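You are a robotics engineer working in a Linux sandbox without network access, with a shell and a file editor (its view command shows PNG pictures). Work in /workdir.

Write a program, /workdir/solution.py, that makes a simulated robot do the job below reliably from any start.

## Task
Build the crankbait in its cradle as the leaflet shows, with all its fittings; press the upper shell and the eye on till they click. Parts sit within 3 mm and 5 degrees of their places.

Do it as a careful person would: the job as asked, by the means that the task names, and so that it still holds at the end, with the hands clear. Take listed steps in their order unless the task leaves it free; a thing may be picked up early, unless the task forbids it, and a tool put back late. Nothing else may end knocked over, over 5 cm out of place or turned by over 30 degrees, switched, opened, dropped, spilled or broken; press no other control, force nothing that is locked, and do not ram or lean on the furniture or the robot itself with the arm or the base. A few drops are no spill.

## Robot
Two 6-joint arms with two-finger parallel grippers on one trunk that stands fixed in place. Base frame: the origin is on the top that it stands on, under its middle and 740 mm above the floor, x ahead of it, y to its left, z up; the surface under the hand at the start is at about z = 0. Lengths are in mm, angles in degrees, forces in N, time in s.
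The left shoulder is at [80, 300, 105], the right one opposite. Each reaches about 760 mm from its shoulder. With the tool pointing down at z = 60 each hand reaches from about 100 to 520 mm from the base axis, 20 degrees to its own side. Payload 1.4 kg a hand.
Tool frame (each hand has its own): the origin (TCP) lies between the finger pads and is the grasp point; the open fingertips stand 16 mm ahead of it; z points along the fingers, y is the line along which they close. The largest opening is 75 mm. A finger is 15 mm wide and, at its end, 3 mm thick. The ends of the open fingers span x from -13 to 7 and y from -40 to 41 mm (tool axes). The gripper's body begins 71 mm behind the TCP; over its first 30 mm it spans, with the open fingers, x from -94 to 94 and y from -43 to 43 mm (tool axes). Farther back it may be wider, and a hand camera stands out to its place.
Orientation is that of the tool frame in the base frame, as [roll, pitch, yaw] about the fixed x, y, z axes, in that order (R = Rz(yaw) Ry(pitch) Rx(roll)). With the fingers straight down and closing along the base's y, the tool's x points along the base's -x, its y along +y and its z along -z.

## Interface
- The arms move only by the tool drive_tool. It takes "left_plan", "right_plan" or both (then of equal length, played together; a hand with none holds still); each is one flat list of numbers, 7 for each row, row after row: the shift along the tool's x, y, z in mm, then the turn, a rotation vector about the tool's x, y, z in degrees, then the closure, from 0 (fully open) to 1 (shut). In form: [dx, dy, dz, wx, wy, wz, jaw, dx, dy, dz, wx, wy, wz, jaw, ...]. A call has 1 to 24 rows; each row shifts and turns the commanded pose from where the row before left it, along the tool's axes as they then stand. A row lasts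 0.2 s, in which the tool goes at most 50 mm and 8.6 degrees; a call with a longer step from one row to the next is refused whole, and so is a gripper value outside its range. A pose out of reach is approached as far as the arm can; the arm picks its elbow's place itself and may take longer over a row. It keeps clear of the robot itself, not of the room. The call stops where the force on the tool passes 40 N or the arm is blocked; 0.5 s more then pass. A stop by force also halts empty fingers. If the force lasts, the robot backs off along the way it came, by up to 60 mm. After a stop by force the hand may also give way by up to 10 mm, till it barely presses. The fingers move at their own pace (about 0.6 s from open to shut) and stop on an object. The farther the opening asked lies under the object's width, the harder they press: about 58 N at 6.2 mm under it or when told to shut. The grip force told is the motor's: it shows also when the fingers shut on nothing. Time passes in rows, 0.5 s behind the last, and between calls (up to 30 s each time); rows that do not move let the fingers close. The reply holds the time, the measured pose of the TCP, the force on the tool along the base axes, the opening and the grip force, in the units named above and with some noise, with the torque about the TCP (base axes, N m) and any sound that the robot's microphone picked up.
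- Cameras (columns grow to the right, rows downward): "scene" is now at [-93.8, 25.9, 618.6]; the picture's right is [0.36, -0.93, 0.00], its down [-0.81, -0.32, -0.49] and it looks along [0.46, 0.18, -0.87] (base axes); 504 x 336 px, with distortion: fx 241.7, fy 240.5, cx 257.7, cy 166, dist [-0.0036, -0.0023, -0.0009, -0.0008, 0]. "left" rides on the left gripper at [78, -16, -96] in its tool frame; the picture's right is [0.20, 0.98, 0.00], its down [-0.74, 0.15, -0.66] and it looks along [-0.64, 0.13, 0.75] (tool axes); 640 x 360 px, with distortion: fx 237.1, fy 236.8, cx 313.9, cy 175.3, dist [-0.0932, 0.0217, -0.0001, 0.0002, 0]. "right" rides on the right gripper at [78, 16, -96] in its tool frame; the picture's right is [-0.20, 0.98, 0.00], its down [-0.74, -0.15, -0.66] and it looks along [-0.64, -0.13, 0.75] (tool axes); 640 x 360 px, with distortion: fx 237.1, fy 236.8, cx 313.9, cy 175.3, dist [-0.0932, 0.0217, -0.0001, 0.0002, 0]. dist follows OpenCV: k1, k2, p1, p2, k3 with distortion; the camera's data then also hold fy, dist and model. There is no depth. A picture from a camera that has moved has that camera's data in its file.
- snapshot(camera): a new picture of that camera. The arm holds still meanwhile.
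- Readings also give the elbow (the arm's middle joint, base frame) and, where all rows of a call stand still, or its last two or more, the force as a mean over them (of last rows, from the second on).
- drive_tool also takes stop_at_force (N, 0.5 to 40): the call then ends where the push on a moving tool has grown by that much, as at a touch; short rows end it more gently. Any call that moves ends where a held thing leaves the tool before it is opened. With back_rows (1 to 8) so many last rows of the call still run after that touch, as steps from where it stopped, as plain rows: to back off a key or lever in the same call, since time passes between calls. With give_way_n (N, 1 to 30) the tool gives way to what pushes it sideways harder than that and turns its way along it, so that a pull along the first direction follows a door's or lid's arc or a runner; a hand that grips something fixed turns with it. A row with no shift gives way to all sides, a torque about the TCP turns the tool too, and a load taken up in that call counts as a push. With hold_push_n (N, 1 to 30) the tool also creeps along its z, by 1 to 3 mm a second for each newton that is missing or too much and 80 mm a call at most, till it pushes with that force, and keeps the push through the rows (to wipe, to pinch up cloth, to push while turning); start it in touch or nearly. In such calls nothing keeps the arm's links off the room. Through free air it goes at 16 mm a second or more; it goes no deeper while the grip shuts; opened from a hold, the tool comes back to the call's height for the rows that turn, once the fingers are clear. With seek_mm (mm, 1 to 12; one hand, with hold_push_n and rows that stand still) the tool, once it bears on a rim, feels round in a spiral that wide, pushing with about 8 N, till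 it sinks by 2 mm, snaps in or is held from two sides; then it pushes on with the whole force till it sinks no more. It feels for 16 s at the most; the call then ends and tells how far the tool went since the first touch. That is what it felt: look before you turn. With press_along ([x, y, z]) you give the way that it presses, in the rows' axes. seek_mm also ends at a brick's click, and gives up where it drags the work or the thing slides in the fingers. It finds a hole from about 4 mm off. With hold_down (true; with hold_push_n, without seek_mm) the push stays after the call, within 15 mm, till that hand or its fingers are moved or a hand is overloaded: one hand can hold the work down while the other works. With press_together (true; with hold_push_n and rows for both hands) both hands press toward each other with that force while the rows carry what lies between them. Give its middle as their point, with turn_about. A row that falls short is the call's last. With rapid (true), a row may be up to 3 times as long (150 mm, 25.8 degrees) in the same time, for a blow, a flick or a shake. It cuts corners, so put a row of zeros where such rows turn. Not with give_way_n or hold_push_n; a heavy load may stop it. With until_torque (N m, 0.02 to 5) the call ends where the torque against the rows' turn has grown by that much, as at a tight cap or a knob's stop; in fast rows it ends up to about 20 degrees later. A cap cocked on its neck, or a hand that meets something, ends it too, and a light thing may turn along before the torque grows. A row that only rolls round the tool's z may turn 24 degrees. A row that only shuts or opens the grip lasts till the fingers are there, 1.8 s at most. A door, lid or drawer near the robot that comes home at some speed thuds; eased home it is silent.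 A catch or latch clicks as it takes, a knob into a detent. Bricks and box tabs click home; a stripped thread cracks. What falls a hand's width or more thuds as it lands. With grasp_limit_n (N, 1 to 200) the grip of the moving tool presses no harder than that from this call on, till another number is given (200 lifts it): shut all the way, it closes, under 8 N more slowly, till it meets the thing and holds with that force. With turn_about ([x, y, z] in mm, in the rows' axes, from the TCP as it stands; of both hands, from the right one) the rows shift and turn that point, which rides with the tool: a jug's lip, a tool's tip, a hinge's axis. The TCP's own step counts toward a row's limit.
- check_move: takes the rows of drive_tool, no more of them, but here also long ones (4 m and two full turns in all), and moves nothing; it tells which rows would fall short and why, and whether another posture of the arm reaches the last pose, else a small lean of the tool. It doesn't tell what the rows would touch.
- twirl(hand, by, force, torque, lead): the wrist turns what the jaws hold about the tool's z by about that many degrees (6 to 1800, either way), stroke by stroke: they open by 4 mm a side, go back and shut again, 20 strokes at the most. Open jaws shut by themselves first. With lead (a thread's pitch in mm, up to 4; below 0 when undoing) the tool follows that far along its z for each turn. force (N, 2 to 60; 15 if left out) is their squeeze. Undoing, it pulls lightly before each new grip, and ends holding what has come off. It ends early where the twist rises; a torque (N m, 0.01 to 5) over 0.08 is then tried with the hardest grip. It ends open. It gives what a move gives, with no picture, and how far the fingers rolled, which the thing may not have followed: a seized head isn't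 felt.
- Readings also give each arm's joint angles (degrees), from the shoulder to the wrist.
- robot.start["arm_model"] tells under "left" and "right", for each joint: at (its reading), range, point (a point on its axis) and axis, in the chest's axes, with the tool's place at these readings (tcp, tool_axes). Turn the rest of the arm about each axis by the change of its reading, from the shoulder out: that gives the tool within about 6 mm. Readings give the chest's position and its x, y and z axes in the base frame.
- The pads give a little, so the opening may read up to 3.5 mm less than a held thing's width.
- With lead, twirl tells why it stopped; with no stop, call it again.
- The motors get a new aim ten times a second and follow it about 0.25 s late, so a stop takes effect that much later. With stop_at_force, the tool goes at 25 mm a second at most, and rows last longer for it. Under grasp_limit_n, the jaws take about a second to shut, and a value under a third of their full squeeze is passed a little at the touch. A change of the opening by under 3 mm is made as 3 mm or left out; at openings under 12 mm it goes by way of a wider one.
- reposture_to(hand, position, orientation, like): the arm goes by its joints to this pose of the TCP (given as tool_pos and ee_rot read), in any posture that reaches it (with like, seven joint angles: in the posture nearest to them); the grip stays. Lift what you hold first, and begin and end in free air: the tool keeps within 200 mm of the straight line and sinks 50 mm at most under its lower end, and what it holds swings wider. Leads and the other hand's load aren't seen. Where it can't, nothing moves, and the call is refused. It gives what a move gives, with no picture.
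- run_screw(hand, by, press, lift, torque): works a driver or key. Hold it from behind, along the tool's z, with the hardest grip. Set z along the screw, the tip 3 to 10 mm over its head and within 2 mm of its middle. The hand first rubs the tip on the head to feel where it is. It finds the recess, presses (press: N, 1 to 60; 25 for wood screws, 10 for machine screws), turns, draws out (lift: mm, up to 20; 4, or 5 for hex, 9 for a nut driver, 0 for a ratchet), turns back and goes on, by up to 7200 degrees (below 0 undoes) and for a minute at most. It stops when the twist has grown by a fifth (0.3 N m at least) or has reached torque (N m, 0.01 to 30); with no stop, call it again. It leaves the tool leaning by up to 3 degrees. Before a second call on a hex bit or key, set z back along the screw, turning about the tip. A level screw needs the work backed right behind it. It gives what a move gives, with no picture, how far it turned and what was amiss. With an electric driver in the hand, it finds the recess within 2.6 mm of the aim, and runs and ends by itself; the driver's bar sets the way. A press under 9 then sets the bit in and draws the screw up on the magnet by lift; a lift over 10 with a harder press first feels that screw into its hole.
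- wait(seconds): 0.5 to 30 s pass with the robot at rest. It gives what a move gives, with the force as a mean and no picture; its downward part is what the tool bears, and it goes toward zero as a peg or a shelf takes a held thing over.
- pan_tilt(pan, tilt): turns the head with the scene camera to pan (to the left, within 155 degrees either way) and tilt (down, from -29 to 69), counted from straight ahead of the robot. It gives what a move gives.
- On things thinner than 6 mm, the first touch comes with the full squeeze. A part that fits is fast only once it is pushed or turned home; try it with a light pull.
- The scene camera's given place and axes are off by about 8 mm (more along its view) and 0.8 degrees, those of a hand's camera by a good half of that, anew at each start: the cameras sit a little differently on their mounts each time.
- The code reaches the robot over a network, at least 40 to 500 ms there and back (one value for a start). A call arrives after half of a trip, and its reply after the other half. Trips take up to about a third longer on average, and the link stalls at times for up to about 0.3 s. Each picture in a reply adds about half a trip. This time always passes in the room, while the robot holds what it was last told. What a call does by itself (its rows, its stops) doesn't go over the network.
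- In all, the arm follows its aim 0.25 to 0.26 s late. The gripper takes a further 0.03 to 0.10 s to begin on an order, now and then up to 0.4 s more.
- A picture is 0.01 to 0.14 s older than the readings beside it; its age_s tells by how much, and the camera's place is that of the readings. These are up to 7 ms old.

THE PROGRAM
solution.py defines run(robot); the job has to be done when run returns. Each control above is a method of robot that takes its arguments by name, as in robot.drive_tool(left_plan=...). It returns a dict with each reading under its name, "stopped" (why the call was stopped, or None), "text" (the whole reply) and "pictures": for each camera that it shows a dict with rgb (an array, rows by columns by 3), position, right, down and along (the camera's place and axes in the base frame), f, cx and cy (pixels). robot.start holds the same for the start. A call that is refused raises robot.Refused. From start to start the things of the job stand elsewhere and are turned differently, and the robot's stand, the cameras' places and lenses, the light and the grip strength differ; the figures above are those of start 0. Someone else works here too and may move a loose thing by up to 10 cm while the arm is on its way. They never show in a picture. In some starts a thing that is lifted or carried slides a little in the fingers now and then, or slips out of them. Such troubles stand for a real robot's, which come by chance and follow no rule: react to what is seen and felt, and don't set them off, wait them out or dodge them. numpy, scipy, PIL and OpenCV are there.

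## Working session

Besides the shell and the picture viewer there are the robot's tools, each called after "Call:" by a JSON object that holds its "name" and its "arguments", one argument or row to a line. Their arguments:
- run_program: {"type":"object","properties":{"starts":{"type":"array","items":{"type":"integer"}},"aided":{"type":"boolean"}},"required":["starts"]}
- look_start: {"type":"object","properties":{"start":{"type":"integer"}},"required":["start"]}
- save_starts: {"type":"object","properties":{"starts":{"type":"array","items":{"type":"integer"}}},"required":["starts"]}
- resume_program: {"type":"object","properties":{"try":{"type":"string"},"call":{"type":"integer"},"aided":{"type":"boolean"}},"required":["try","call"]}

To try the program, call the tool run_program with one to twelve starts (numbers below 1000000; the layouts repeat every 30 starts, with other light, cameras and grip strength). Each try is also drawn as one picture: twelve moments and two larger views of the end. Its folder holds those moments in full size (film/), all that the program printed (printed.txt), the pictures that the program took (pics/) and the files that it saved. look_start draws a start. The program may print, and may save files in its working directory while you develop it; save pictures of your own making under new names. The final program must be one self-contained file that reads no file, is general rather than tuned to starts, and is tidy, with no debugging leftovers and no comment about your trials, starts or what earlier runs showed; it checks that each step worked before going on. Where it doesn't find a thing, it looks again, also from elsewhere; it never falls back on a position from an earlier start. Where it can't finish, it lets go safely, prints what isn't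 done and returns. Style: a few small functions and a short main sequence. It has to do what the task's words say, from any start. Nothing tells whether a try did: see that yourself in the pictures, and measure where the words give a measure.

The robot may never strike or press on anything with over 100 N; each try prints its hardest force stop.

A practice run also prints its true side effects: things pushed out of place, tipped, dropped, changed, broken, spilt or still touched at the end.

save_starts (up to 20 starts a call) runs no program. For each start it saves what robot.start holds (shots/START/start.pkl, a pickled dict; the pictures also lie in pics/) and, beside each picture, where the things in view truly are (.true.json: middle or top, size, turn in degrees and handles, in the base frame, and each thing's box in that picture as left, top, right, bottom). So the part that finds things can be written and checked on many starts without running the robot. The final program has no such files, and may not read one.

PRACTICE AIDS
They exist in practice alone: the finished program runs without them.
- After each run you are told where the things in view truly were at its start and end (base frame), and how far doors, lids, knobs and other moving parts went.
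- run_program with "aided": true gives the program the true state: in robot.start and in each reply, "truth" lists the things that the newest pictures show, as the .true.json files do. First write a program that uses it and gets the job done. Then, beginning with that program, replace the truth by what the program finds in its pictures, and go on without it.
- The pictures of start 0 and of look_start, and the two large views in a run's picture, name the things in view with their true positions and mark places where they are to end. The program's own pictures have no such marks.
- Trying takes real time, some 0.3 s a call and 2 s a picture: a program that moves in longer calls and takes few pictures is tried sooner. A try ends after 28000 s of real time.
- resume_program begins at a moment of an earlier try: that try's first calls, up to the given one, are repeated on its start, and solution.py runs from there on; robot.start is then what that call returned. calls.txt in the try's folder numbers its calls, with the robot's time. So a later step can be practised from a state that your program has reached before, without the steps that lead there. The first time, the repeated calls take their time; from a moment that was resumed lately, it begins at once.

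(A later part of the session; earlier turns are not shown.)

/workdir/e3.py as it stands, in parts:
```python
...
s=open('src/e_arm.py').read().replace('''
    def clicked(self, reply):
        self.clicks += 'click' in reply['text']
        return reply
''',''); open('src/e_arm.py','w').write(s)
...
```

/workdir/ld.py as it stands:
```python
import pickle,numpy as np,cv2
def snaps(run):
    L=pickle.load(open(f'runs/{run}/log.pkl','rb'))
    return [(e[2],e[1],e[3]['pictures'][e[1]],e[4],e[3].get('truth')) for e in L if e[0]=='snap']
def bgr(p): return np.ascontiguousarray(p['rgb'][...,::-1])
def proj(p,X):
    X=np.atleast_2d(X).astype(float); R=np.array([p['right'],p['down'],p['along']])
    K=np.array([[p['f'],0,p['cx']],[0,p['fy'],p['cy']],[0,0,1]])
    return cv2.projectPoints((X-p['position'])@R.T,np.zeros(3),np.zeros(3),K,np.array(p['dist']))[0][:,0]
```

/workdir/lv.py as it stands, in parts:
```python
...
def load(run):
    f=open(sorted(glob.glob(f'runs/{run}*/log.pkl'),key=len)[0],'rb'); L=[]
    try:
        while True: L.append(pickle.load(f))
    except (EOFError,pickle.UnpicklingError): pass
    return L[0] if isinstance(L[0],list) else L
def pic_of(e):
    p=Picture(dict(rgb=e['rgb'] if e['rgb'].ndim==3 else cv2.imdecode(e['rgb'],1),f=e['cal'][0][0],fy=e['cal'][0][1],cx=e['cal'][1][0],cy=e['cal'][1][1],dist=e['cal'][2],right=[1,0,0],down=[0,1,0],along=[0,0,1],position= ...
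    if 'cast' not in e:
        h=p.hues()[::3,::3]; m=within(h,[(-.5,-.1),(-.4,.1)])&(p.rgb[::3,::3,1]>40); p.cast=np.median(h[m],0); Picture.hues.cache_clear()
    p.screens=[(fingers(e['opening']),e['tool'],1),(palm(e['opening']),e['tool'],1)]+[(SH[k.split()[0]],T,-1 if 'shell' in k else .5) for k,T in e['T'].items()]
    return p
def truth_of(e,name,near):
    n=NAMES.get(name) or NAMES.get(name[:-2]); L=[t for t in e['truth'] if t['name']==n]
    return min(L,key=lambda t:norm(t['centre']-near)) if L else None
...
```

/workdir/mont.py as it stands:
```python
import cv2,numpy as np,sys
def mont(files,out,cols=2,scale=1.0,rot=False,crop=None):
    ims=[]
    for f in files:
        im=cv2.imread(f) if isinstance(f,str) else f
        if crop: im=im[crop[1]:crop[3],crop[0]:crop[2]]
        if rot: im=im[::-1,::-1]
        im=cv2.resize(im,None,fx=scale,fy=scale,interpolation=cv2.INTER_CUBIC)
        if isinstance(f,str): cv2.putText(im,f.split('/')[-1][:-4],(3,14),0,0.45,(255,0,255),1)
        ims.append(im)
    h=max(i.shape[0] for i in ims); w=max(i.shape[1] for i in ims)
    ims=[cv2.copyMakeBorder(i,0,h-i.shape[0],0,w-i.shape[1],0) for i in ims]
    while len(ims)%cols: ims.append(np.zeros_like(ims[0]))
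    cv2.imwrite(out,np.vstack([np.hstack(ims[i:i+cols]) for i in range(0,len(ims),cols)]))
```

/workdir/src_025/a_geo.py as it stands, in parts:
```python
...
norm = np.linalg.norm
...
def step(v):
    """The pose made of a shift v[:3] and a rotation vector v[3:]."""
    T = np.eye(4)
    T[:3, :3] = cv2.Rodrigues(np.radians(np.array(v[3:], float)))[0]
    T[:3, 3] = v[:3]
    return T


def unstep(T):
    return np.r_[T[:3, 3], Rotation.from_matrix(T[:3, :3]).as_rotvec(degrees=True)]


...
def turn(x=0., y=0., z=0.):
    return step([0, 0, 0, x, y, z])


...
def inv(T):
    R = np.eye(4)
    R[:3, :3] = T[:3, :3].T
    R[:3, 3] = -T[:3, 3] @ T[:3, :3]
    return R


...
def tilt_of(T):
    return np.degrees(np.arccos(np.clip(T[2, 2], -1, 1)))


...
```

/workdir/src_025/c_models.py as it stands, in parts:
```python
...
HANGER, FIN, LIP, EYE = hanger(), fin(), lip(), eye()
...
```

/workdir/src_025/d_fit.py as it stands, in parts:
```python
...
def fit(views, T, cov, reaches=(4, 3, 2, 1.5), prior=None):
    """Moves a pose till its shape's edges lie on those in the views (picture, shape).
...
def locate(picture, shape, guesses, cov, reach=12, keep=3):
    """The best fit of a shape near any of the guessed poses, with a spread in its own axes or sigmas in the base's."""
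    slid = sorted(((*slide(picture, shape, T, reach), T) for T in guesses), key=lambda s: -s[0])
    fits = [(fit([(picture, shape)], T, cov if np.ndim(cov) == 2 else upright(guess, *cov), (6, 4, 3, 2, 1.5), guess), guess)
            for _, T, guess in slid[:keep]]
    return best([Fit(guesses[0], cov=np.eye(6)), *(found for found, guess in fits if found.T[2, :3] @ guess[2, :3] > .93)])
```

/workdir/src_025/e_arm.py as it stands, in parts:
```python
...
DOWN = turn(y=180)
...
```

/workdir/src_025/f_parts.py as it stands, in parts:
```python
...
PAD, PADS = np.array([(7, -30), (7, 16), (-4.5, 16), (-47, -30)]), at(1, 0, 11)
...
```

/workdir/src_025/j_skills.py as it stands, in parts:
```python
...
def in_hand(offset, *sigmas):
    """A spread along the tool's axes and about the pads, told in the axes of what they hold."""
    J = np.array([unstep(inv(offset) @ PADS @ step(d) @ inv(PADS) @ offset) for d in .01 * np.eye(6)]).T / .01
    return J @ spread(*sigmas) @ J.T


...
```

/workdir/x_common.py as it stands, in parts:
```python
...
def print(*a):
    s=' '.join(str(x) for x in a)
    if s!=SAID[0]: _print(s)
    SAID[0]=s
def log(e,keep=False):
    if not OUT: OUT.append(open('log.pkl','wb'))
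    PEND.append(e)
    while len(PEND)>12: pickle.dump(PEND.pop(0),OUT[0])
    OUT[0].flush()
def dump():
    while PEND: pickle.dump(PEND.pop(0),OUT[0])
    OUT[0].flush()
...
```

```bash
cd /workdir; cat > t1.py <<'E'
from lv import *
import re
out=[]
for d in sorted(glob.glob('runs/02[2-5]_start*')+glob.glob('runs/019_start*')):
    if not os.path.exists(d+'/log.pkl'): continue
    run=d.split('/')[1]; L=load(run); seq=[]
    for e in L:
        if e['kind']=='look' and e['tag']=='lip' and e.get('grip') is not None and 'lip' in e['T']:
            e['run']=run; seq.append(e)
    out+=seq
    del L
pickle.dump(out,open('lipheld.pkl','wb')); print(len(out))
E
python t1.py; cat > t2.py <<'E'
from lv import *
S=pickle.load(open('lipheld.pkl','rb')); np.set_printoptions(precision=1)
last=None
for e in S:
    if e['run'][:3]<'024': continue
    T=e['T']['lip']; t=truth_of(e,'lip',T[:3,3]); 
    if not t: continue
    h=unstep(inv(PADS)@inv(e['tool'])@T@e['grip']@PADS); N=e['tool']@inv(e['grip'])
    f=[f for f in e['fits'] if f[0]==['LIP']]
    if e['run']!=last: print(e['run'],e['side'],'grip',e['grip'][:3,3].round(0),round(tilt_of(e['grip']@DOWN))); last=e['run']
    tl=lambda T: min(tilt_of(T),180-tilt_of(T))
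    print(' ',e['n'],e['where'].split('<')[1][:6],h,'tilt nom %.0f bel %.0f true %d'%(tl(N),tl(T),min(t['tilt'],180-t['tilt'])),[round(x[2],2) for x in f])
E
python t2.py | head -170
```

```text
160
024_start30 right grip [15. -0. 18.] 0
  379 pick [ 0.5 -0.   0.2  0.   0.1 -0. ] tilt nom 0 bel 0 true 0 [np.float64(0.88)]
  381 set_do [0.4 0.1 0.1 0.9 0.2 0.5] tilt nom 1 bel 0 true 1 [np.float64(0.91)]
  383 set_do [ 0.4  0.1  0.1  1.  -0.1  0.5] tilt nom 1 bel 0 true 1 [np.float64(0.95)]
  404 pick [-1.6  0.   0.8 -0.  -0.1  0. ] tilt nom 0 bel 0 true 1 [np.float64(0.86)]
  406 hover [-1.6 -0.   0.7 -0.6 -0.4 -0.1] tilt nom 1 bel 1 true 1 [np.float64(0.76), np.float64(0.78)]
  409 watch [-1.6  0.   0.7 -0.9 -0.5 -0.1] tilt nom 11 bel 11 true 11 [np.float64(0.55), np.float64(0.92)]
  413 watch [ -4.7   1.4  -0.6  -6.3 -34.2   0.8] tilt nom 37 bel 11 true 37 [np.float64(0.65), np.float64(0.51)]
  417 watch [ -4.7   1.9  -0.6  -5.8 -34.6  -0.1] tilt nom 37 bel 11 true 37 [np.float64(0.76), np.float64(0.5)]
  421 watch [ -4.5   1.9  -0.6  -5.8 -34.8   0.1] tilt nom 38 bel 11 true 38 [np.float64(0.62), np.float64(0.54)]
  423 watch [ -4.6   1.6  -0.7  -5.7 -34.9   0.6] tilt nom 35 bel 2 true 35 [np.float64(0.64), np.float64(0.69)]
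  427 hover [ -4.5   1.6  -0.8  -6.1 -34.9   0.3] tilt nom 35 bel 1 true 35 [np.float64(0.63), np.float64(0.65)]
  429 watch [ -4.4   1.7  -0.7  -5.9 -34.7   0.2] tilt nom 37 bel 8 true 37 [np.float64(0.77), np.float64(0.46)]
  431 watch [ -4.4   1.6  -0.8  -5.8 -34.7   0.4] tilt nom 35 bel 2 true 35 [np.float64(0.77), np.float64(0.74)]
  435 hover [ -4.4   1.8  -0.8  -6.  -34.3   0.1] tilt nom 35 bel 1 true 35 [np.float64(0.66), np.float64(0.61)]
  438 watch [ -4.4   1.6  -0.6  -6.  -31.5   0.2] tilt nom 36 bel 12 true 36 [np.float64(0.74), np.float64(0.53)]
  440 watch [ -4.4   1.8  -0.9  -5.7 -35.1   0.2] tilt nom 35 bel 2 true 35 [np.float64(0.69), np.float64(0.72)]
  444 set_do [ -4.3   1.6  -1.   -6.2 -34.7   0.2] tilt nom 34 bel 1 true 34 [np.float64(0.76), np.float64(0.79)]
  448 set_do [ -4.2   1.5  -1.   -5.9 -35.    0.5] tilt nom 36 bel 0 true 36 [np.float64(0.84), np.float64(0.8)]
  471 pick [ 0.7  0.   0.2  0.   0.1 -0. ] tilt nom 0 bel 0 true 1 [np.float64(0.91)]
  473 hover [ 0.4 -0.1  0.1 -0.6  0.2  0.1] tilt nom 1 bel 1 true 1 [np.float64(0.74), np.float64(0.76)]
  476 watch [ 0.4 -0.1  0.1 -0.8  0.5 -0.2] tilt nom 11 bel 12 true 11 [np.float64(0.58), np.float64(0.59)]
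  478 watch [ 0.4 -0.1  0.2 -0.9  0.6  0. ] tilt nom 1 bel 0 true 0 [np.float64(0.56), np.float64(0.6)]
024_start35 left grip [10.  0. 19.] 20
  363 pick [ 0.1  0.  -1.3 -0.   0.2 -0. ] tilt nom 0 bel 0 true 1 [np.float64(0.95)]
  365 hover [-0.  -0.1 -1.4 -0.7 -0.9  0.3] tilt nom 2 bel 1 true 2 [np.float64(0.85)]
  367 watch [-0.1 -0.2 -1.4 -0.8 -0.7  0.4] tilt nom 12 bel 12 true 12 [np.float64(0.96)]
  369 watch [-0.  -0.2 -1.3 -0.8 -1.2  0.5] tilt nom 12 bel 12 true 12 [np.float64(0.94)]
  371 watch [-0.  -0.1 -1.3 -0.8 -0.8  0.3] tilt nom 1 bel 0 true 1 [np.float64(0.9)]
024_start37 right grip [31. -0. 13.] 10
  511 pick [-1.3  0.  -0.2 -0.  -0.2 -0. ] tilt nom 0 bel 0 true 0 [np.float64(0.79), np.float64(0.84)]
  513 hover [-1.7  0.1 -0.4  0.5 -1.5  0.5] tilt nom 2 bel 2 true 2 [np.float64(0.76), np.float64(0.74)]
  515 watch [-1.9  0.1 -0.5  0.5 -2.6  0.1] tilt nom 13 bel 12 true 13 [np.float64(0.78), np.float64(0.78)]
  517 watch [-1.8  0.1 -0.4  0.6 -1.3  0.2] tilt nom 1 bel 1 true 0 [np.float64(0.76), np.float64(0.75)]
024_start51 left grip [13.  0. 18.] 0
  540 pick [ 0.6  0.  -0.1 -0.   0.  -0. ] tilt nom 1 bel 1 true 1 [np.float64(0.95)]
  542 hover [ 0.7 -0.1 -0.  -0.7 -1.4 -0.4] tilt nom 1 bel 0 true 1 [np.float64(0.99)]
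  544 watch [ 0.6 -0.1 -0.  -1.  -1.6 -0.7] tilt nom 12 bel 11 true 11 [np.float64(0.99)]
  546 watch [ 0.6 -0.2 -0.  -1.1 -1.8 -0.6] tilt nom 12 bel 11 true 12 [np.float64(0.98)]
  548 watch [ 0.6 -0.2 -0.  -0.9 -1.7 -0.5] tilt nom 2 bel 1 true 1 [np.float64(0.97)]
024_start59 left grip [12.  0. 19.] 10
  432 pick [-0.3  0.   0.5  0.  -0.1  0. ] tilt nom 0 bel 0 true 1 [np.float64(0.83), np.float64(0.85)]
  434 hover [-0.5 -0.2  0.3 -0.7 -0.2  0.2] tilt nom 1 bel 1 true 1 [np.float64(0.88)]
  436 watch [-0.7 -0.2  0.3 -1.1 -0.4  0.2] tilt nom 13 bel 12 true 13 [np.float64(0.96)]
  438 watch [-0.5 -0.2  0.4 -0.9 -1.8  0.3] tilt nom 12 bel 12 true 12 [np.float64(0.92)]
  440 watch [-0.5 -0.2  0.4 -1.2 -1.5  0.5] tilt nom 13 bel 12 true 12 [np.float64(0.94)]
  442 watch [-0.6 -0.2  0.4 -1.3 -1.2  0.2] tilt nom 2 bel 0 true 1 [np.float64(0.89)]
025_start30 right grip [15. -0. 18.] 0
  401 pick [ 1.1  0.  -0.   0.   0.3  0. ] tilt nom 0 bel 0 true 0 [np.float64(0.83), np.float64(0.74)]
  403 set_do [ 0.9  0.1 -0.1  0.8 -0.3  0.5] tilt nom 1 bel 0 true 1 [np.float64(0.91)]
  406 set_do [ 0.9  0.1 -0.1  1.1 -0.7  0.5] tilt nom 1 bel 0 true 2 [np.float64(0.95)]
  426 pick [-0.3  0.   0.7  0.   0.2 -0. ] tilt nom 0 bel 0 true 0 [np.float64(0.86)]
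  428 hover [-0.4 -0.   0.7 -0.6  0.2 -0. ] tilt nom 1 bel 1 true 0 [np.float64(0.77), np.float64(0.77)]
  430 watch [-0.4  0.   0.7 -0.6  0.1 -0.2] tilt nom 11 bel 11 true 11 [np.float64(0.59), np.float64(0.87)]
  432 watch [-0.4 -0.1  0.7 -0.5  0.2  0.1] tilt nom 4 bel 4 true 3 [np.float64(0.77), np.float64(0.77)]
  436 hover [-0.4  0.   0.7 -0.8  0.1 -0.2] tilt nom 2 bel 2 true 2 [np.float64(0.8), np.float64(0.8)]
  438 watch [-0.4  0.1  0.7 -0.6  0.1 -0.3] tilt nom 11 bel 12 true 11 [np.float64(0.54), np.float64(0.55)]
  440 watch [-0.4 -0.   0.7 -0.6  0.2 -0. ] tilt nom 11 bel 12 true 11 [np.float64(0.59), np.float64(0.9)]
  442 watch [-0.4 -0.   0.7 -0.7  0.1 -0. ] tilt nom 1 bel 0 true 0 [np.float64(0.6), np.float64(0.84)]
025_start31 right grip [13.  0. 19.] 10
  334 pick [-0.8 -0.  -1.1  0.   0.1  0. ] tilt nom 0 bel 0 true 1 [np.float64(0.97)]
  336 hover [-0.9  0.1 -1.1  0.9  0.3  0.4] tilt nom 2 bel 1 true 1 [np.float64(0.85), np.float64(0.86)]
  338 watch [-0.9  0.2 -1.1  0.9  0.4  0.4] tilt nom 12 bel 12 true 12 [np.float64(0.83), np.float64(0.86)]
  340 watch [-0.9  0.2 -1.1  0.8  0.3  0.3] tilt nom 12 bel 12 true 12 [np.float64(0.86)]
  342 watch [-0.9  0.2 -1.1  0.8  0.3  0.4] tilt nom 12 bel 12 true 12 [np.float64(0.89)]
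  344 watch [-0.9  0.2 -1.   0.8  0.3  0.4] tilt nom 1 bel 1 true 0 [np.float64(0.85)]
025_start32 left grip [12.  0. 19.] 10
  365 pick [-0.4  0.  -1.4  0.  -0.1  0. ] tilt nom 0 bel 0 true 2 [np.float64(0.94)]
  368 hover [-0.3 -0.  -1.4 -0.7 -3.  -0. ] tilt nom 4 bel 1 true 1 [np.float64(0.45), np.float64(0.42)]
  370 watch [-0.3 -0.  -1.4 -0.7 -3.  -0. ] tilt nom 12 bel 12 true 12 [np.float64(0.58), np.float64(0.57)]
  372 watch [-0.2 -0.  -1.3 -0.4 -2.4 -0.1] tilt nom 11 bel 11 true 12 [np.float64(0.43), np.float64(0.46)]
  374 watch [-0.2 -0.  -1.3 -0.4 -2.4 -0.1] tilt nom 2 bel 1 true 0 [np.float64(0.72), np.float64(0.74)]
025_start33 right grip [15. -0. 18.] 0
  342 pick [-0.6  0.  -1.1  0.   0.3  0. ] tilt nom 1 bel 0 true 0 [np.float64(0.86)]
  344 hover [-0.6  0.  -1.2  0.5 -0.6  0. ] tilt nom 1 bel 1 true 0 [np.float64(0.89)]
  346 watch [-0.6  0.1 -1.1  0.8 -0.3  0.1] tilt nom 12 bel 12 true 12 [np.float64(0.9)]
  348 watch [-0.6  0.1 -1.1  0.7 -0.3  0.2] tilt nom 1 bel 1 true 1 [np.float64(0.82), np.float64(0.86)]
025_start36 right grip [15.  0. 19.] 10
  664 pick [ 0.1 -0.  -0.5 -0.   0.1  0. ] tilt nom 1 bel 1 true 0 [np.float64(0.9)]
  666 hover [ 0.1  0.1 -0.5  1.1 -0.9  0.4] tilt nom 1 bel 1 true 1 [np.float64(0.96)]
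  668 watch [ 0.   0.1 -0.5  1.1 -1.1  0.8] tilt nom 10 bel 11 true 10 [np.float64(0.93)]
  670 watch [ 0.   0.1 -0.5  1.2 -0.8  0.5] tilt nom 10 bel 11 true 10 [np.float64(0.94)]
  672 watch [ 0.   0.1 -0.5  1.2 -1.   0.5] tilt nom 10 bel 11 true 10 [np.float64(0.92)]
  674 watch [ 0.   0.1 -0.5  1.3 -1.   0.5] tilt nom 10 bel 12 true 10 [np.float64(0.89)]
  676 watch [ 0.1  0.1 -0.4  1.1 -0.7  0.5] tilt nom 2 bel 0 true 1 [np.float64(0.83), np.float64(0.89)]
025_start40 left grip [15.  0. 19.] 10
  416 pick [-1.5  0.  -2.5 -0.   0.  -0. ] tilt nom 0 bel 0 true 0 [np.float64(0.86)]
  418 hover [-1.3 -0.2 -2.4 -0.7 -0.3  0. ] tilt nom 1 bel 1 true 1 [np.float64(0.88)]
  421 watch [-1.3  0.  -2.4 -0.4 -0.5 -0.1] tilt nom 12 bel 12 true 12 [np.float64(0.9)]
  423 watch [-1.3 -0.1 -2.4 -0.4 -0.7 -0.1] tilt nom 4 bel 4 true 4 [np.float64(0.8), np.float64(0.64)]
  427 hover [-1.3 -0.1 -2.3 -0.9 -0.3 -0. ] tilt nom 1 bel 1 true 1 [np.float64(0.81), np.float64(0.85)]
  429 watch [-1.5  0.  -2.  -0.8 -0.6 -0.1] tilt nom 13 bel 12 true 12 [np.float64(0.93)]
  431 watch [-1.6 -0.1 -2.  -1.2 -1.  -0.2] tilt nom 2 bel 0 true 2 [np.float64(0.83), np.float64(0.88)]
025_start41 left grip [12.  0. 19.] 10
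  330 pick [-1.1  0.  -1.7  0.  -0.3 -0. ] tilt nom 1 bel 1 true 1 [np.float64(0.98)]
  332 hover [-1.1 -0.  -1.7 -0.9 -1.4 -0.4] tilt nom 3 bel 1 true 2 [np.float64(0.96)]
  334 watch [-1.  -0.  -1.7 -0.8 -2.1 -0.2] tilt nom 12 bel 11 true 11 [np.float64(0.89)]
  336 watch [-0.9 -0.1 -1.6 -0.7 -2.  -0. ] tilt nom 12 bel 12 true 12 [np.float64(0.93)]
  338 watch [-1.3 -0.2 -1.7 -0.9 -0.7 -0.1] tilt nom 1 bel 1 true 0 [np.float64(0.79), np.float64(0.78)]
025_start43 left grip [ 9.  0. 18.] 30
  454 pick [-0.   0.   0.2 -0.   0.1 -0. ] tilt nom 0 bel 0 true 0 [np.float64(0.84), np.float64(0.86)]
  456 hover [-0.   0.   0.2 -0.5 -0.6 -0.4] tilt nom 1 bel 1 true 1 [np.float64(0.57), np.float64(0.77)]
  458 watch [ 1.1  0.8  0.7 -5.8 -7.4 -3.5] tilt nom 9 bel 5 true 10 [np.float64(0.83), np.float64(0.78)]
  460 watch [  1.2   0.9   0.9  -6.  -10.7  -3.6] tilt nom 13 bel 1 true 13 [np.float64(0.79), np.float64(0.81)]
  463 hover [  1.5   0.8   1.1  -6.  -11.5  -3.5] tilt nom 11 bel 3 true 11 [np.float64(0.78), np.float64(0.79)]
  465 set_do [  1.6   0.8   1.3  -5.9 -11.9  -3.4] tilt nom 13 bel 1 true 13 [np.float64(0.75), np.float64(0.93)]
  467 set_do [ 0.4 -0.2 -0.7 -0.8 -1.3 -0.3] tilt nom 1 bel 0 true 1 [np.float64(0.91)]
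  485 pick [ 1.3  0.   0.1  0.  -0.1 -0. ] tilt nom 0 bel 0 true 1 [np.float64(0.99)]
  487 hover [ 1.5 -0.1  0.1 -0.7  0.1 -0.1] tilt nom 2 bel 2 true 2 [np.float64(0.66), np.float64(0.87)]
  489 watch [ 1.6 -0.   0.1 -0.3  1.2 -0.5] tilt nom 11 bel 12 true 12 [np.float64(0.47), np.float64(0.88)]
  491 watch [ -0.9   1.5   0.3  -7.  -14.4  -1.3] tilt nom 19 bel 12 true 20 [np.float64(0.84), np.float64(0.73)]
  493 watch [ -1.    1.6   0.3  -6.8 -14.3  -1.5] tilt nom 19 bel 12 true 20 [np.float64(0.87)]
  495 watch [ -1.    1.5   0.2  -6.9 -14.1  -1.5] tilt nom 17 bel 2 true 17 [np.float64(0.85)]
  499 hover [ -1.    1.4   0.2  -6.9 -13.4  -1.4] tilt nom 15 bel 1 true 16 [np.float64(0.86)]
  501 watch [ -1.    1.5   0.2  -6.9 -13.6  -1.4] tilt nom 18 bel 12 true 19 [np.float64(0.86)]
  503 watch [ -1.    1.5   0.2  -6.9 -14.3  -1.4] tilt nom 17 bel 3 true 18 [np.float64(0.85)]
  507 hover [ -1.    1.5   0.3  -6.8 -13.6  -1.4] tilt nom 15 bel 1 true 16 [np.float64(0.87)]
  509 watch [ -1.1   1.5   0.2  -6.9 -13.8  -1.4] tilt nom 18 bel 12 true 19 [np.float64(0.84), np.float64(0.61)]
  511 watch [ -1.    1.5   0.3  -6.9 -13.9  -1.4] tilt nom 18 bel 12 true 19 [np.float64(0.85), np.float64(0.62)]
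  513 watch [ -1.    1.5   0.3  -6.8 -14.2  -1.3] tilt nom 17 bel 3 true 18 [np.float64(0.86)]
  517 set_do [ -1.    1.5   0.3  -6.9 -13.6  -1.4] tilt nom 15 bel 1 true 15 [np.float64(0.87)]
  519 set_do [ -1.    1.4   0.3  -7.1 -14.1  -1.4] tilt nom 16 bel 0 true 16 [np.float64(0.86)]
025_start49 right grip [34.  0. 12.] 30
  439 pick [-1.8 -0.  -0.5 -0.  -0.1 -0. ] tilt nom 0 bel 0 true 0 [np.float64(0.94)]
  441 hover [-1.7  0.1 -0.3  1.   1.2  0.3] tilt nom 2 bel 1 true 1 [np.float64(0.96)]
  443 watch [-1.8  0.1 -0.4  0.7  0.4 -0.1] tilt nom 12 bel 12 true 12 [np.float64(0.79), np.float64(0.87)]
  445 watch [-1.7  0.  -0.3  1.2  0.6  0.3] tilt nom 11 bel 12 true 11 [np.float64(0.76), np.float64(0.99)]
  447 watch [-1.6 -1.  -0.4  5.3  1.9  3.8] tilt nom 8 bel 12 true 8 [np.float64(0.96)]
  449 watch [-1.8 -0.8 -0.5  5.2  0.6  2.9] tilt nom 9 bel 4 true 9 [np.float64(0.98)]
  453 hover [-1.7 -1.1 -0.6  5.5 -0.7  3.9] tilt nom 7 bel 0 true 6 [np.float64(0.99)]
  455 watch [-1.4 -1.1 -0.3  5.4  2.4  3.8] tilt nom 8 bel 12 true 8 [np.float64(0.94)]
  459 watch [-1.6 -0.9 -0.4  4.9  1.9  3.1] tilt nom 8 bel 11 true 7 [np.float64(0.92)]
  461 watch [-1.6 -0.8 -0.3  4.4  2.6  2.8] tilt nom 9 bel 11 true 8 [np.float64(0.96)]
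  463 watch [-1.7 -0.9 -0.4  4.9  1.7  3.1] tilt nom 9 bel 4 true 9 [np.float64(0.99)]
  467 hover [-1.6 -1.1 -0.3  5.4  1.3  3.8] tilt nom 6 bel 1 true 6 [np.float64(0.99)]
  469 watch [-1.6 -1.  -0.3  5.5  1.9  3.7] tilt nom 8 bel 12 true 7 [np.float64(0.89)]
  471 watch [-1.5 -0.8 -0.3  4.7  1.4  2.6] tilt nom 8 bel 12 true 8 [np.float64(0.95)]
  473 watch [-1.7 -0.9 -0.3  4.9  1.7  3. ] tilt nom 9 bel 4 true 9 [np.float64(0.97)]
  477 set_do [-1.5 -1.  -0.2  5.4  2.7  3.6] tilt nom 8 bel 1 true 7 [np.float64(0.87)]
  479 set_do [-1.5 -0.8 -0.1  3.8  3.9  3.1] tilt nom 6 bel 0 true 6 [np.float64(0.96)]
025_start54 left grip [13.  0. 18.] 0
  320 pick [-0.6 -0.  -1.9  0.  -0.2  0. ] tilt nom 1 bel 1 true 2 [np.float64(0.95)]
  322 hover [-0.1 -0.  -1.7 -0.8 -2.2  0.1] tilt nom 0 bel 2 true 2 [np.float64(0.94)]
  324 watch [ 0.   0.  -1.5 -0.9 -2.5 -0.3] tilt nom 12 bel 11 true 12 [np.float64(0.93)]
  326 watch [ 0.  -0.1 -1.5 -1.4 -2.7  0.1] tilt nom 3 bel 0 true 1 [np.float64(0.94)]
025_start56 left grip [13.  0. 18.] 0
  311 pick [-0.2  0.  -0.7 -0.   0.1 -0. ] tilt nom 0 bel 0 true 0 [np.float64(0.92)]
  313 hover [-0.3 -0.  -0.7 -0.7 -0.2 -0.4] tilt nom 1 bel 0 true 1 [np.float64(0.99)]
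  315 watch [-0.1 -0.1 -0.6 -0.8 -1.  -0.6] tilt nom 12 bel 11 true 12 [np.float64(0.97)]
  317 watch [-0.  -0.1 -0.5 -0.6 -2.  -0.6] tilt nom 12 bel 12 true 12 [np.float64(0.94)]
  319 watch [-0.2 -0.1 -0.6 -0.4 -0.5 -0.6] tilt nom 1 bel 0 true 1 [np.float64(0.9)]
```

```bash
cd /workdir; cat > t3.py <<'E'
from lv import *
np.set_printoptions(precision=1)
out=[]
for d in sorted(glob.glob('runs/02[2-5]_start*')):
    if not os.path.exists(d+'/log.pkl'): continue
    run=d.split('/')[1]; L=load(run)
    for e in L:
        if e['kind']=='look' and e.get('grip') is not None and e['tag'] in e['T'] and e['tag'].split()[0] in ('lower','upper','fin','hanger'):
            e['run']=run; out.append(e)
    del L
pickle.dump(out,open('held.pkl','wb')); print(len(out))
for e in out:
    T=e['T'][e['tag']]; t=truth_of(e,e['tag'],T[:3,3]); 
    if not t: continue
    h=unstep(inv(PADS)@inv(e['tool'])@T@e['grip']@PADS); N=e['tool']@inv(e['grip'])
    tl=lambda T: min(tilt_of(T),180-tilt_of(T)); tt=min(t['tilt'],180-t['tilt'])
    f=[f for f in e['fits'] if f[0] and f[0][0].lower()[:3]==e['tag'][:3]]
    if abs(tl(N)-tt)>4.5 or abs(tl(T)-tt)>3.5 or abs(h[[3,5]]).max()>4:
        print(e['run'][1:3],e['run'][9:],e['n'],e['tag'][:3],e['where'].split('<')[1][:6],h,'nom %.0f bel %.0f true %d'%(tl(N),tl(T),tt),[float(round(x[2],2)) for x in f])
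E
python t3.py > t3.txt; wc -l t3.txt; awk '{k=$1" "$2" "$4; c[k]++; if(c[k]<=3) print}' t3.txt | head -100
```

```text
87 t3.txt
981
22 1 136 low set_do [ -40.9 -115.7  -18.    -4.2   -0.3   16.5] nom 0 bel 0 true 0 []
22 1 138 low set_do [ -33.9 -118.4  -31.6   -4.8    0.1   17.2] nom 0 bel 0 true 0 []
22 15 359 fin set_do [-0.7  0.1 -0.3 -0.2 -0.   1. ] nom 8 bel 7 true 22 [0.4, 0.94]
22 21 124 low survey [ 1.4  0.1 -0.2 -0.6  0.  -0.8] nom 1 bel 2 true 8 []
22 21 126 low survey [ 1.4  0.1 -0.2 -0.6  0.  -0.8] nom 1 bel 1 true 8 []
22 21 128 low survey [ 1.4  0.1 -0.2 -0.6  0.  -0.8] nom 42 bel 42 true 49 []
22 63 88 low hover [ 0.6 -0.1  0.3 -0.2 -0.1 -0.4] nom 1 bel 0 true 4 [0.17, 0.77]
22 65 326 han hook_i [-0.2  0.  -1.2 -0.1 -2.   0.5] nom 3 bel 1 true 9 []
22 67 293 han hook_i [-0.9  0.1 -0.1 -0.3  0.6 -3. ] nom 1 bel 0 true 6 []
22 71 338 low set_do [  47.1 -192.6   12.5  -79.8   -4.9  129.4] nom 5 bel 0 true 0 []
22 71 341 low set_do [  41.2 -196.8    7.4  -79.4   -1.2  126.4] nom 4 bel 0 true 0 []
22 71 471 han hook_i [-1.4  0.2  0.4  0.  -0.1 -2.5] nom 1 bel 0 true 6 []
22 89 391 han line_u [-1.6  0.1 -2.7  1.   3.3  3.2] nom 15 bel 12 true 16 []
22 89 393 han hook_i [-1.6  0.1 -2.7  1.   3.3  3.2] nom 4 bel 1 true 7 []
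22 89 397 han hover [-1.6  0.1 -2.7  1.   3.3  3.2] nom 4 bel 1 true 7 [0.79, 0.79]
24 30 331 han line_u [ 0.8 -0.4  0.4  0.  -5.7 -0.8] nom 18 bel 12 true 17 []
24 30 355 han hover [ 2.1 -0.8  4.3 -0.2 -6.3 -7.2] nom 6 bel 1 true 8 [0.63, 0.7]
24 30 358 han line_u [ 2.2 -0.5  4.5 -0.4 -6.4 -6.1] nom 18 bel 12 true 21 []
24 37 271 han hover [-2.6 -0.3  0.5 -0.4  1.   5. ] nom 1 bel 1 true 1 [0.85]
24 37 273 han line_u [-2.6 -0.3  0.4 -0.6 -0.   4.8] nom 13 bel 13 true 13 []
24 37 275 han line_u [-2.6 -0.3  0.4 -0.6 -0.   4.8] nom 13 bel 13 true 13 []
24 41 253 han hover [-0.7 -0.4  0.2  0.3  0.4 -4.8] nom 1 bel 1 true 1 [0.83, 0.62]
24 51 515 han pick [-0.   0.   0.5  0.   0.4  0. ] nom 1 bel 0 true 5 [0.77, 0.76]
24 51 521 han hook_i [-0.3 -0.   0.3  0.3  0.7 -1.2] nom 0 bel 0 true 5 []
25 31 364 fin hover [ 0.3  0.   0.3 -0.  -0.5 -0.8] nom 1 bel 1 true 9 [0.87]
25 31 366 fin watch [ 1.1  0.1  0.8  2.5 -8.3 -0.5] nom 4 bel 12 true 12 [0.92]
25 31 368 fin watch [ 1.   0.1  0.9  2.5 -8.  -0.4] nom 4 bel 12 true 13 [0.93]
25 32 301 han pick [ 1.5  0.   0.4  0.   0.2 -0. ] nom 1 bel 1 true 5 [0.45, 0.36]
25 32 303 han hover [ 1.5  0.   0.4 -0.   0.2  0. ] nom 0 bel 1 true 5 [0.65, 0.72]
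25 32 305 han line_u [ 1.  -0.2 -0.   0.2  1.3 -4.5] nom 11 bel 12 true 9 []
25 32 510 upp watch [ 1.7  0.   3.  -0.6  3.3 -0.2] nom 4 bel 0 true 4 [0.29, 0.34]
25 32 514 upp hover [ 1.7  0.   3.  -0.6  3.3 -0.2] nom 3 bel 0 true 4 [0.28, 0.37]
25 32 518 upp watch [ 1.7  0.   3.  -0.6  3.3 -0.2] nom 3 bel 0 true 5 [0.28, 0.31]
25 33 295 han pick [ 0.3  0.  -0.3 -0.   0.   0. ] nom 0 bel 0 true 4 [0.85, 0.63]
25 43 390 han hover [-1.4  0.3 -0.8  0.   0.6  5.8] nom 1 bel 1 true 2 [0.63, 0.61]
25 43 392 han line_u [-1.2  0.  -0.7 -0.4 -2.3  4.8] nom 14 bel 12 true 14 []
25 43 394 han hook_i [-1.2  0.  -0.7 -0.4 -2.3  4.8] nom 3 bel 1 true 2 []
25 49 338 han pick [ 1.8 -0.  -1.3 -0.   0.1  0. ] nom 0 bel 0 true 4 [0.49, 0.64]
25 49 342 han set_do [ 0.4  0.5 -0.3 -0.3 -1.   4.6] nom 9 bel 8 true 9 [0.7, 0.68]
25 49 393 han pick [ 0.1  0.  -0.4 -0.  -0.1  0. ] nom 1 bel 0 true 5 [0.93]
25 54 89 low watch [-1.4 -0.2 -0.6 -0.2 -4.6  0.8] nom 5 bel 0 true 0 [0.85]
25 54 92 low watch [-1.3 -0.2 -0.7 -0.1 -4.9  0.8] nom 5 bel 0 true 0 [0.89]
25 54 94 low watch [-1.3 -0.1 -0.6 -0.1 -5.2  0.8] nom 5 bel 0 true 0 [0.85, 0.85]
```

```bash
cd /workdir; cat > t4.py <<'E'
from lv import *
np.set_printoptions(precision=1)
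S=pickle.load(open('lipheld.pkl','rb'))
def slip_of(off,G): return unstep(inv(PADS)@off@G@PADS)
def pose_of(s,G): return PADS@step(s)@inv(PADS)@inv(G)
def trk(p,tool,off,G,mode):
    s0=slip_of(off,G)*[1,0,1,0,1,0]
    cl=lambda sw=0: PADS@turn(y=sw)@step(s0)@inv(PADS)@inv(G)
    found=fit([(p,LIP)],tool@off,in_hand(off,.3,.5,.3,1,3,1),(2.5,2,1.5),tool@cl())
    if found.score<.85:
        r,y={'old':(1,.5),'rej':(1,.5),'tight':(.35,.2),'tight2':(.2,.15)}[mode]
        slid=locate(p,LIP,[tool@cl(sw) for sw in range(-24,25,8)],in_hand(off,2.5,y,2.5,r,6,r),10)
        gain=slid.score*min(1,slid.count/max(found.count,1))-found.score
        swing=norm(unstep(inv(tool@off)@slid.T)[3:]); s=slip_of(inv(tool)@slid.T,G)
        if gain>.03+swing/100 and (mode=='old' or abs(s[[3,5]]).max()<2.8): found=slid
    return (inv(tool)@found.T if found.score>.5 else off),found.score
base=None; R={}
for e in S:
    if e['run'][:3]<'022': continue
    G=e['grip']
    if e['where'].split('<')[1].startswith('pick'): base=slip_of(inv(e['tool'])@e['T']['lip'],G)*[1,0,1,0,1,0]
    e['T']['lip']=e['tool']@pose_of(base,G); p=pic_of(e)
    for mode in ('old','rej','tight','tight2'):
        for sw in (0,-7,7,-13,13):
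            off=pose_of(base+[0,0,0,0,sw,0],G); o,sc=trk(p,e['tool'],off,G,mode); d=slip_of(o,G)-base
            R.setdefault((mode,sw),[]).append([*d,sc])
for k,v in R.items():
    v=np.array(v); print(k,len(v),'good %.2f'%((abs(v[:,4])<4)&(abs(v[:,[3,5]]).max(1)<3)&(abs(v[:,[0,2]]).max(1)<2)).mean(),'worse %.2f'%((abs(v[:,4])>abs(k[1])+4)|(abs(v[:,[3,5]]).max(1)>3)|(abs(v[:,[0,2]]).max(1)>2.5)).mean(),'rms',np.sqrt((v[:,:6]**2).mean(0)))
E
sed -i 's/\[a-y\]_/[a-y]_/' dev.py; time python t4.py
```

```text
Still running in the background as job /tmp/bash_jobs.1000/45c7abcd552f (pid 25732).
```

```bash
cd /workdir; cat runs/025_start43/printed.txt | cut -c1-1500 | head -40; python lv.py 025_start43 519 600 | cut -c1-190 | head -60
```

```text
#64 lower shell; the fingers did not get down to the lower shell; trying again
aside #191 weight 1; #225 weight 2; #262 rattle 1; the fingers did not get down to the rattle 1; trying again
aside #340 rattle 2; #375 hanger 1; hook- hook- #421 hanger 2; #444 lip; hook- the left arm does not reach there; trying again
aside hook- hook- hook- aside #523 lower shell; #527 lip; the fingers missed the lip; trying again
rake no hand can move the lip; trying again
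the fingers missed the lip; trying again
the lip is not to be found; trying again
seat- seat- the left arm was stopped on its way; trying again
the lip is not to be found; trying again
#752 lower shell; #756 lip; seat- seat- seat- cap
#850 cpu 540 rss ['292']
#519 lip track<set_down<g l tip [170.7   3.8  22.5] o1.7 F-1.0 cb fit [189.1   0.8  18.1] y164.8 t0.3 s0.86 n91 true [169, 7, 22] y165 t16
  >> set_down 
#525 lower shell view<seated<g l tip [269.5 173.8  99.9] o14.2 F1.6 cb 
#527 lower shell view<seated<g l tip [373.5 140.8  80.5] o14.2 F-1.9 c fit [280.2 172.8  24.4] y-53.0 t0.3 s0.93 n723 true [286, 177, 20] y-52 t0
  >> seated True
#529 lip view<examine<find l tip [160.4  -9.8  66.9] o14.2 F0.7 b fit [182.4   5.9   1.7] y161.2 t85.8 s0.94 n162 true [167, 16, 1] y162 t90
#532 lip view<examine<find l tip [149.1  12.4  64.8] o14.2 F1.2 cb fit [183.1   6.9   1.3] y161.5 t93.1 s0.90 n174 true [167, 16, 1] y162 t90
#536 lip refit<pick<advance r tip [165.5  14.2  47.3] o58.7 F1.8 cbl fit [182.3   7.9   2.2] y159.0 t84.5 s0.82 n172 true [167, 16, 1] y162 t90
#538 lip refit<pick<advance r tip [158.5  12.8  22.1] o58.7 F-0.6 cbl fit [183.5   9.5   1.6] y157.4 t84.8 s0.83 n173 true [167, 16, 1] y162 t90
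#540 lip refit<pick<advance r tip [161.2  15.4  23. ] o58.7 F-0.7 cbl fit [184.   10.1   1.2] y157.5 t84.9 s0.81 n173 true [167, 16, 1] y162 t90
#547 lip view<examine<find r tip [188.4  17.7  56. ] o11.9 F-1.2 cbl fit [224.7 155.8  -2.4] y-106.6 t88.3 s0.91 n179 true [222, 133, 1] y-105 t90
#551 lip view<examine<find l tip [217.4 117.2  59. ] o14.2 F1.2 cbl fit [221.9 151.4  -3.7] y-106.2 t90.8 s0.98 n166 true [222, 133, 1] y-105 t90
#553 lip view<examine<find l tip [209.2 120.9  54.8] o14.2 F0.5 cb fit [221.5 152.8  -1.1] y-106.2 t92.4 s0.88 n166 true [222, 133, 1] y-105 t90
  >> rake 
#563 lip view<examine<find l tip [211.  103.7  54.4] o0.0 F1.1 cbl fit [338.1   0.8  24. ] y-105.6 t88.6 s0.17 n166 true [259, 106, 1] y-61 t90
#565 lip view<examine<find l tip [243.   98.   52.8] o0.0 F-0.6 cbl fit [241.9 125.1   0.4] y-62.3 t85.0 s0.90 n174 true [259, 106, 1] y-61 t90
#568 lip refit<pick<advance l tip [249.1 104.4  40.1] o59.1 F-0.1 cbl fit [243.  125.7   1. ] y-60.4 t83.8 s0.84 n171 true [259, 106, 1] y-61 t90
#570 lip refit<pick<advance l tip [250.5 102.6  21.5] o59.1 F-0.9 cbl fit [244.2 126.8   0.7] y-59.1 t83.9 s0.81 n173 true [259, 106, 1] y-61 t90
#572 lip refit<pick<advance l tip [252.7 105.1  21.3] o59.1 F-0.1 cbl fit [244.5 127.2   0.5] y-59.4 t83.6 s0.78 n173 true [259, 106, 1] y-61 t90
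#579 lip view<examine<find l tip [245.   92.9  55.3] o11.9 F0.0 cbl fit [285.6 -94.8  13.4] y133.8 t89.9 s0.04 n111 true [285, 106, 1] y-31 t90
#581 lip view<examine<find l tip [243.9 101.7  56.7] o11.9 F-0.2 cbl fit [317.4  -2.3  23.2] y-104.1 t90.5 s0.30 n162 true [285, 106, 1] y-31 t90
#583 lip view<survey<take_stock l tip [317.8  33.8 157.7] o11.9 F-1.7 b 
#585 lip view<survey<take_stock l tip [275.9 465.5 161.3] o11.9 F0.9 cl 
#587 lip view<survey<take_stock l tip [461.  330.  160.5] o11.9 F-2.4 cl 
#589 lip view<survey<take_stock l tip [ 51.1 513.7 157.3] o11.9 F0.1 l 
#591 lip view<survey<take_stock l tip [201.5 224.7  89.1] o11.9 F0.7 cl 
#593 lip view<survey<take_stock l tip [391.  529.7 140. ] o11.9 F-1.1 cl 
#595 lip view<survey<take_stock l tip [290.3 138.8 162. ] o11.9 F1.2 c 
#597 lip view<survey<take_stock l tip [172.4 496.5 138.7] o11.9 F0.0  
#599 lip view<survey<take_stock l tip [ 84.9  21.9 153.6] o11.9 F-0.5 b 
```

```bash
cd /workdir; cat /tmp/bash_jobs.1000/45c7abcd552f/stdout /tmp/bash_jobs.1000/45c7abcd552f/stderr; python lv.py 025_start43 540 546 c | cut -c1-190; python lv.py 025_start43 572 578 c | cut -c1-190;  python lv.py 025_start43 536 575 w >/dev/null
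```

```text
('old', 0) 160 good 0.96 worse 0.04 rms [0.3 0.2 0.3 1.3 1.9 0.6]
('old', -7) 160 good 0.64 worse 0.02 rms [0.3 0.2 0.2 1.2 4.7 0.5]
('old', 7) 160 good 0.62 worse 0.03 rms [0.4 0.2 0.2 1.3 4.2 0.7]
('old', -13) 160 good 0.28 worse 0.03 rms [0.4 0.2 0.4 1.5 8.4 0.6]
('old', 13) 160 good 0.22 worse 0.04 rms [0.4 0.3 0.5 1.6 9.2 1.1]
('rej', 0) 160 good 0.98 worse 0.02 rms [0.2 0.1 0.1 0.8 1.4 0.3]
('rej', -7) 160 good 0.65 worse 0.00 rms [0.3 0.1 0.2 0.9 3.9 0.3]
('rej', 7) 160 good 0.64 worse 0.00 rms [0.3 0.2 0.2 0.9 4.1 0.5]
('rej', -13) 160 good 0.29 worse 0.00 rms [0.4 0.1 0.4 1.1 8.1 0.5]
('rej', 13) 160 good 0.22 worse 0.00 rms [0.4 0.2 0.3 1.  9.4 0.9]
('tight', 0) 160 good 0.98 worse 0.02 rms [0.2 0.1 0.1 0.8 1.4 0.3]
('tight', -7) 160 good 0.64 worse 0.00 rms [0.3 0.1 0.2 0.9 4.  0.3]
('tight', 7) 160 good 0.66 worse 0.00 rms [0.3 0.2 0.3 0.8 4.1 0.5]
('tight', -13) 160 good 0.26 worse 0.00 rms [0.4 0.1 0.4 1.1 8.3 0.5]
('tight', 13) 160 good 0.22 worse 0.00 rms [0.4 0.2 0.4 0.9 9.3 0.9]
('tight2', 0) 160 good 0.98 worse 0.02 rms [0.2 0.1 0.1 0.8 1.4 0.3]
('tight2', -7) 160 good 0.64 worse 0.00 rms [0.3 0.1 0.3 0.9 4.  0.3]
('tight2', 7) 160 good 0.66 worse 0.00 rms [0.4 0.2 0.3 0.8 4.  0.5]
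('tight2', -13) 160 good 0.23 worse 0.00 rms [0.4 0.1 0.3 1.1 8.5 0.5]
('tight2', 13) 160 good 0.21 worse 0.00 rms [0.4 0.2 0.4 0.9 9.4 0.9]

real	12m3.519s
user	12m0.332s
sys	0m0.252s
#540 lip refit<pick<advance r tip [161.2  15.4  23. ] o58.7 F-0.7 cbl fit [184.   10.1   1.2] y157.5 t84.9 s0.81 n173 true [167, 16, 1] y162 t90
     #541 drive_tool right 8 t 1265.1 [152.7, 16.3, 29.6] F [0.0, -4.3, 6.9] open 58.4 0.0 
     #542 drive_tool right 1 t 1266.6 [153.0, 18.1, 30.0] F [0.2, 0.0, 2.0] open 0.0 43.3 
     #543 drive_tool right 2 t 1267.9 [152.8, 18.2, 30.1] F [-0.1, -0.2, -0.1] open 0.0 43.9 
     #544 drive_tool right 7 t 1270.1 [153.5, 17.1, 66.5] F [-1.3, 0.3, -0.4] open 11.9 0.1 
     #545 drive_tool right 7 t 1272.3 [153.9, 16.2, 103.1] F [-0.2, -1.9, -0.6] open 11.9 0.0 
     #546 drive_tool right 12 t 1276.3 [192.2, 26.4, 76.0] F [-2.8, -2.7, -1.2] open 11.9 0.2 
#572 lip refit<pick<advance l tip [252.7 105.1  21.3] o59.1 F-0.1 cbl fit [244.5 127.2   0.5] y-59.4 t83.6 s0.78 n173 true [259, 106, 1] y-61 t90
     #573 drive_tool left 8 t 1356.4 [250.4, 102.3, 18.1] F [-1.9, 1.4, 5.1] open 58.7 0.0 
     #574 drive_tool left 1 t 1357.8 [251.9, 97.5, 17.5] F [-2.7, -1.0, 4.4] open 0.0 46.0 
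     #575 drive_tool left 2 t 1359.0 [251.5, 97.3, 17.7] F [-1.6, 0.8, 0.4] open 0.0 45.8 
     #576 drive_tool left 7 t 1361.3 [252.4, 96.0, 53.2] F [-0.1, -0.9, 1.4] open 11.9 0.0 
     #577 drive_tool left 7 t 1363.5 [252.1, 95.6, 89.4] F [0.4, 0.2, -0.5] open 11.9 0.0 
     #578 drive_tool left 23 t 1369.5 [246.7, 92.4, 71.8] F [-0.8, 1.4, 0.0] open 11.9 0.1 
```

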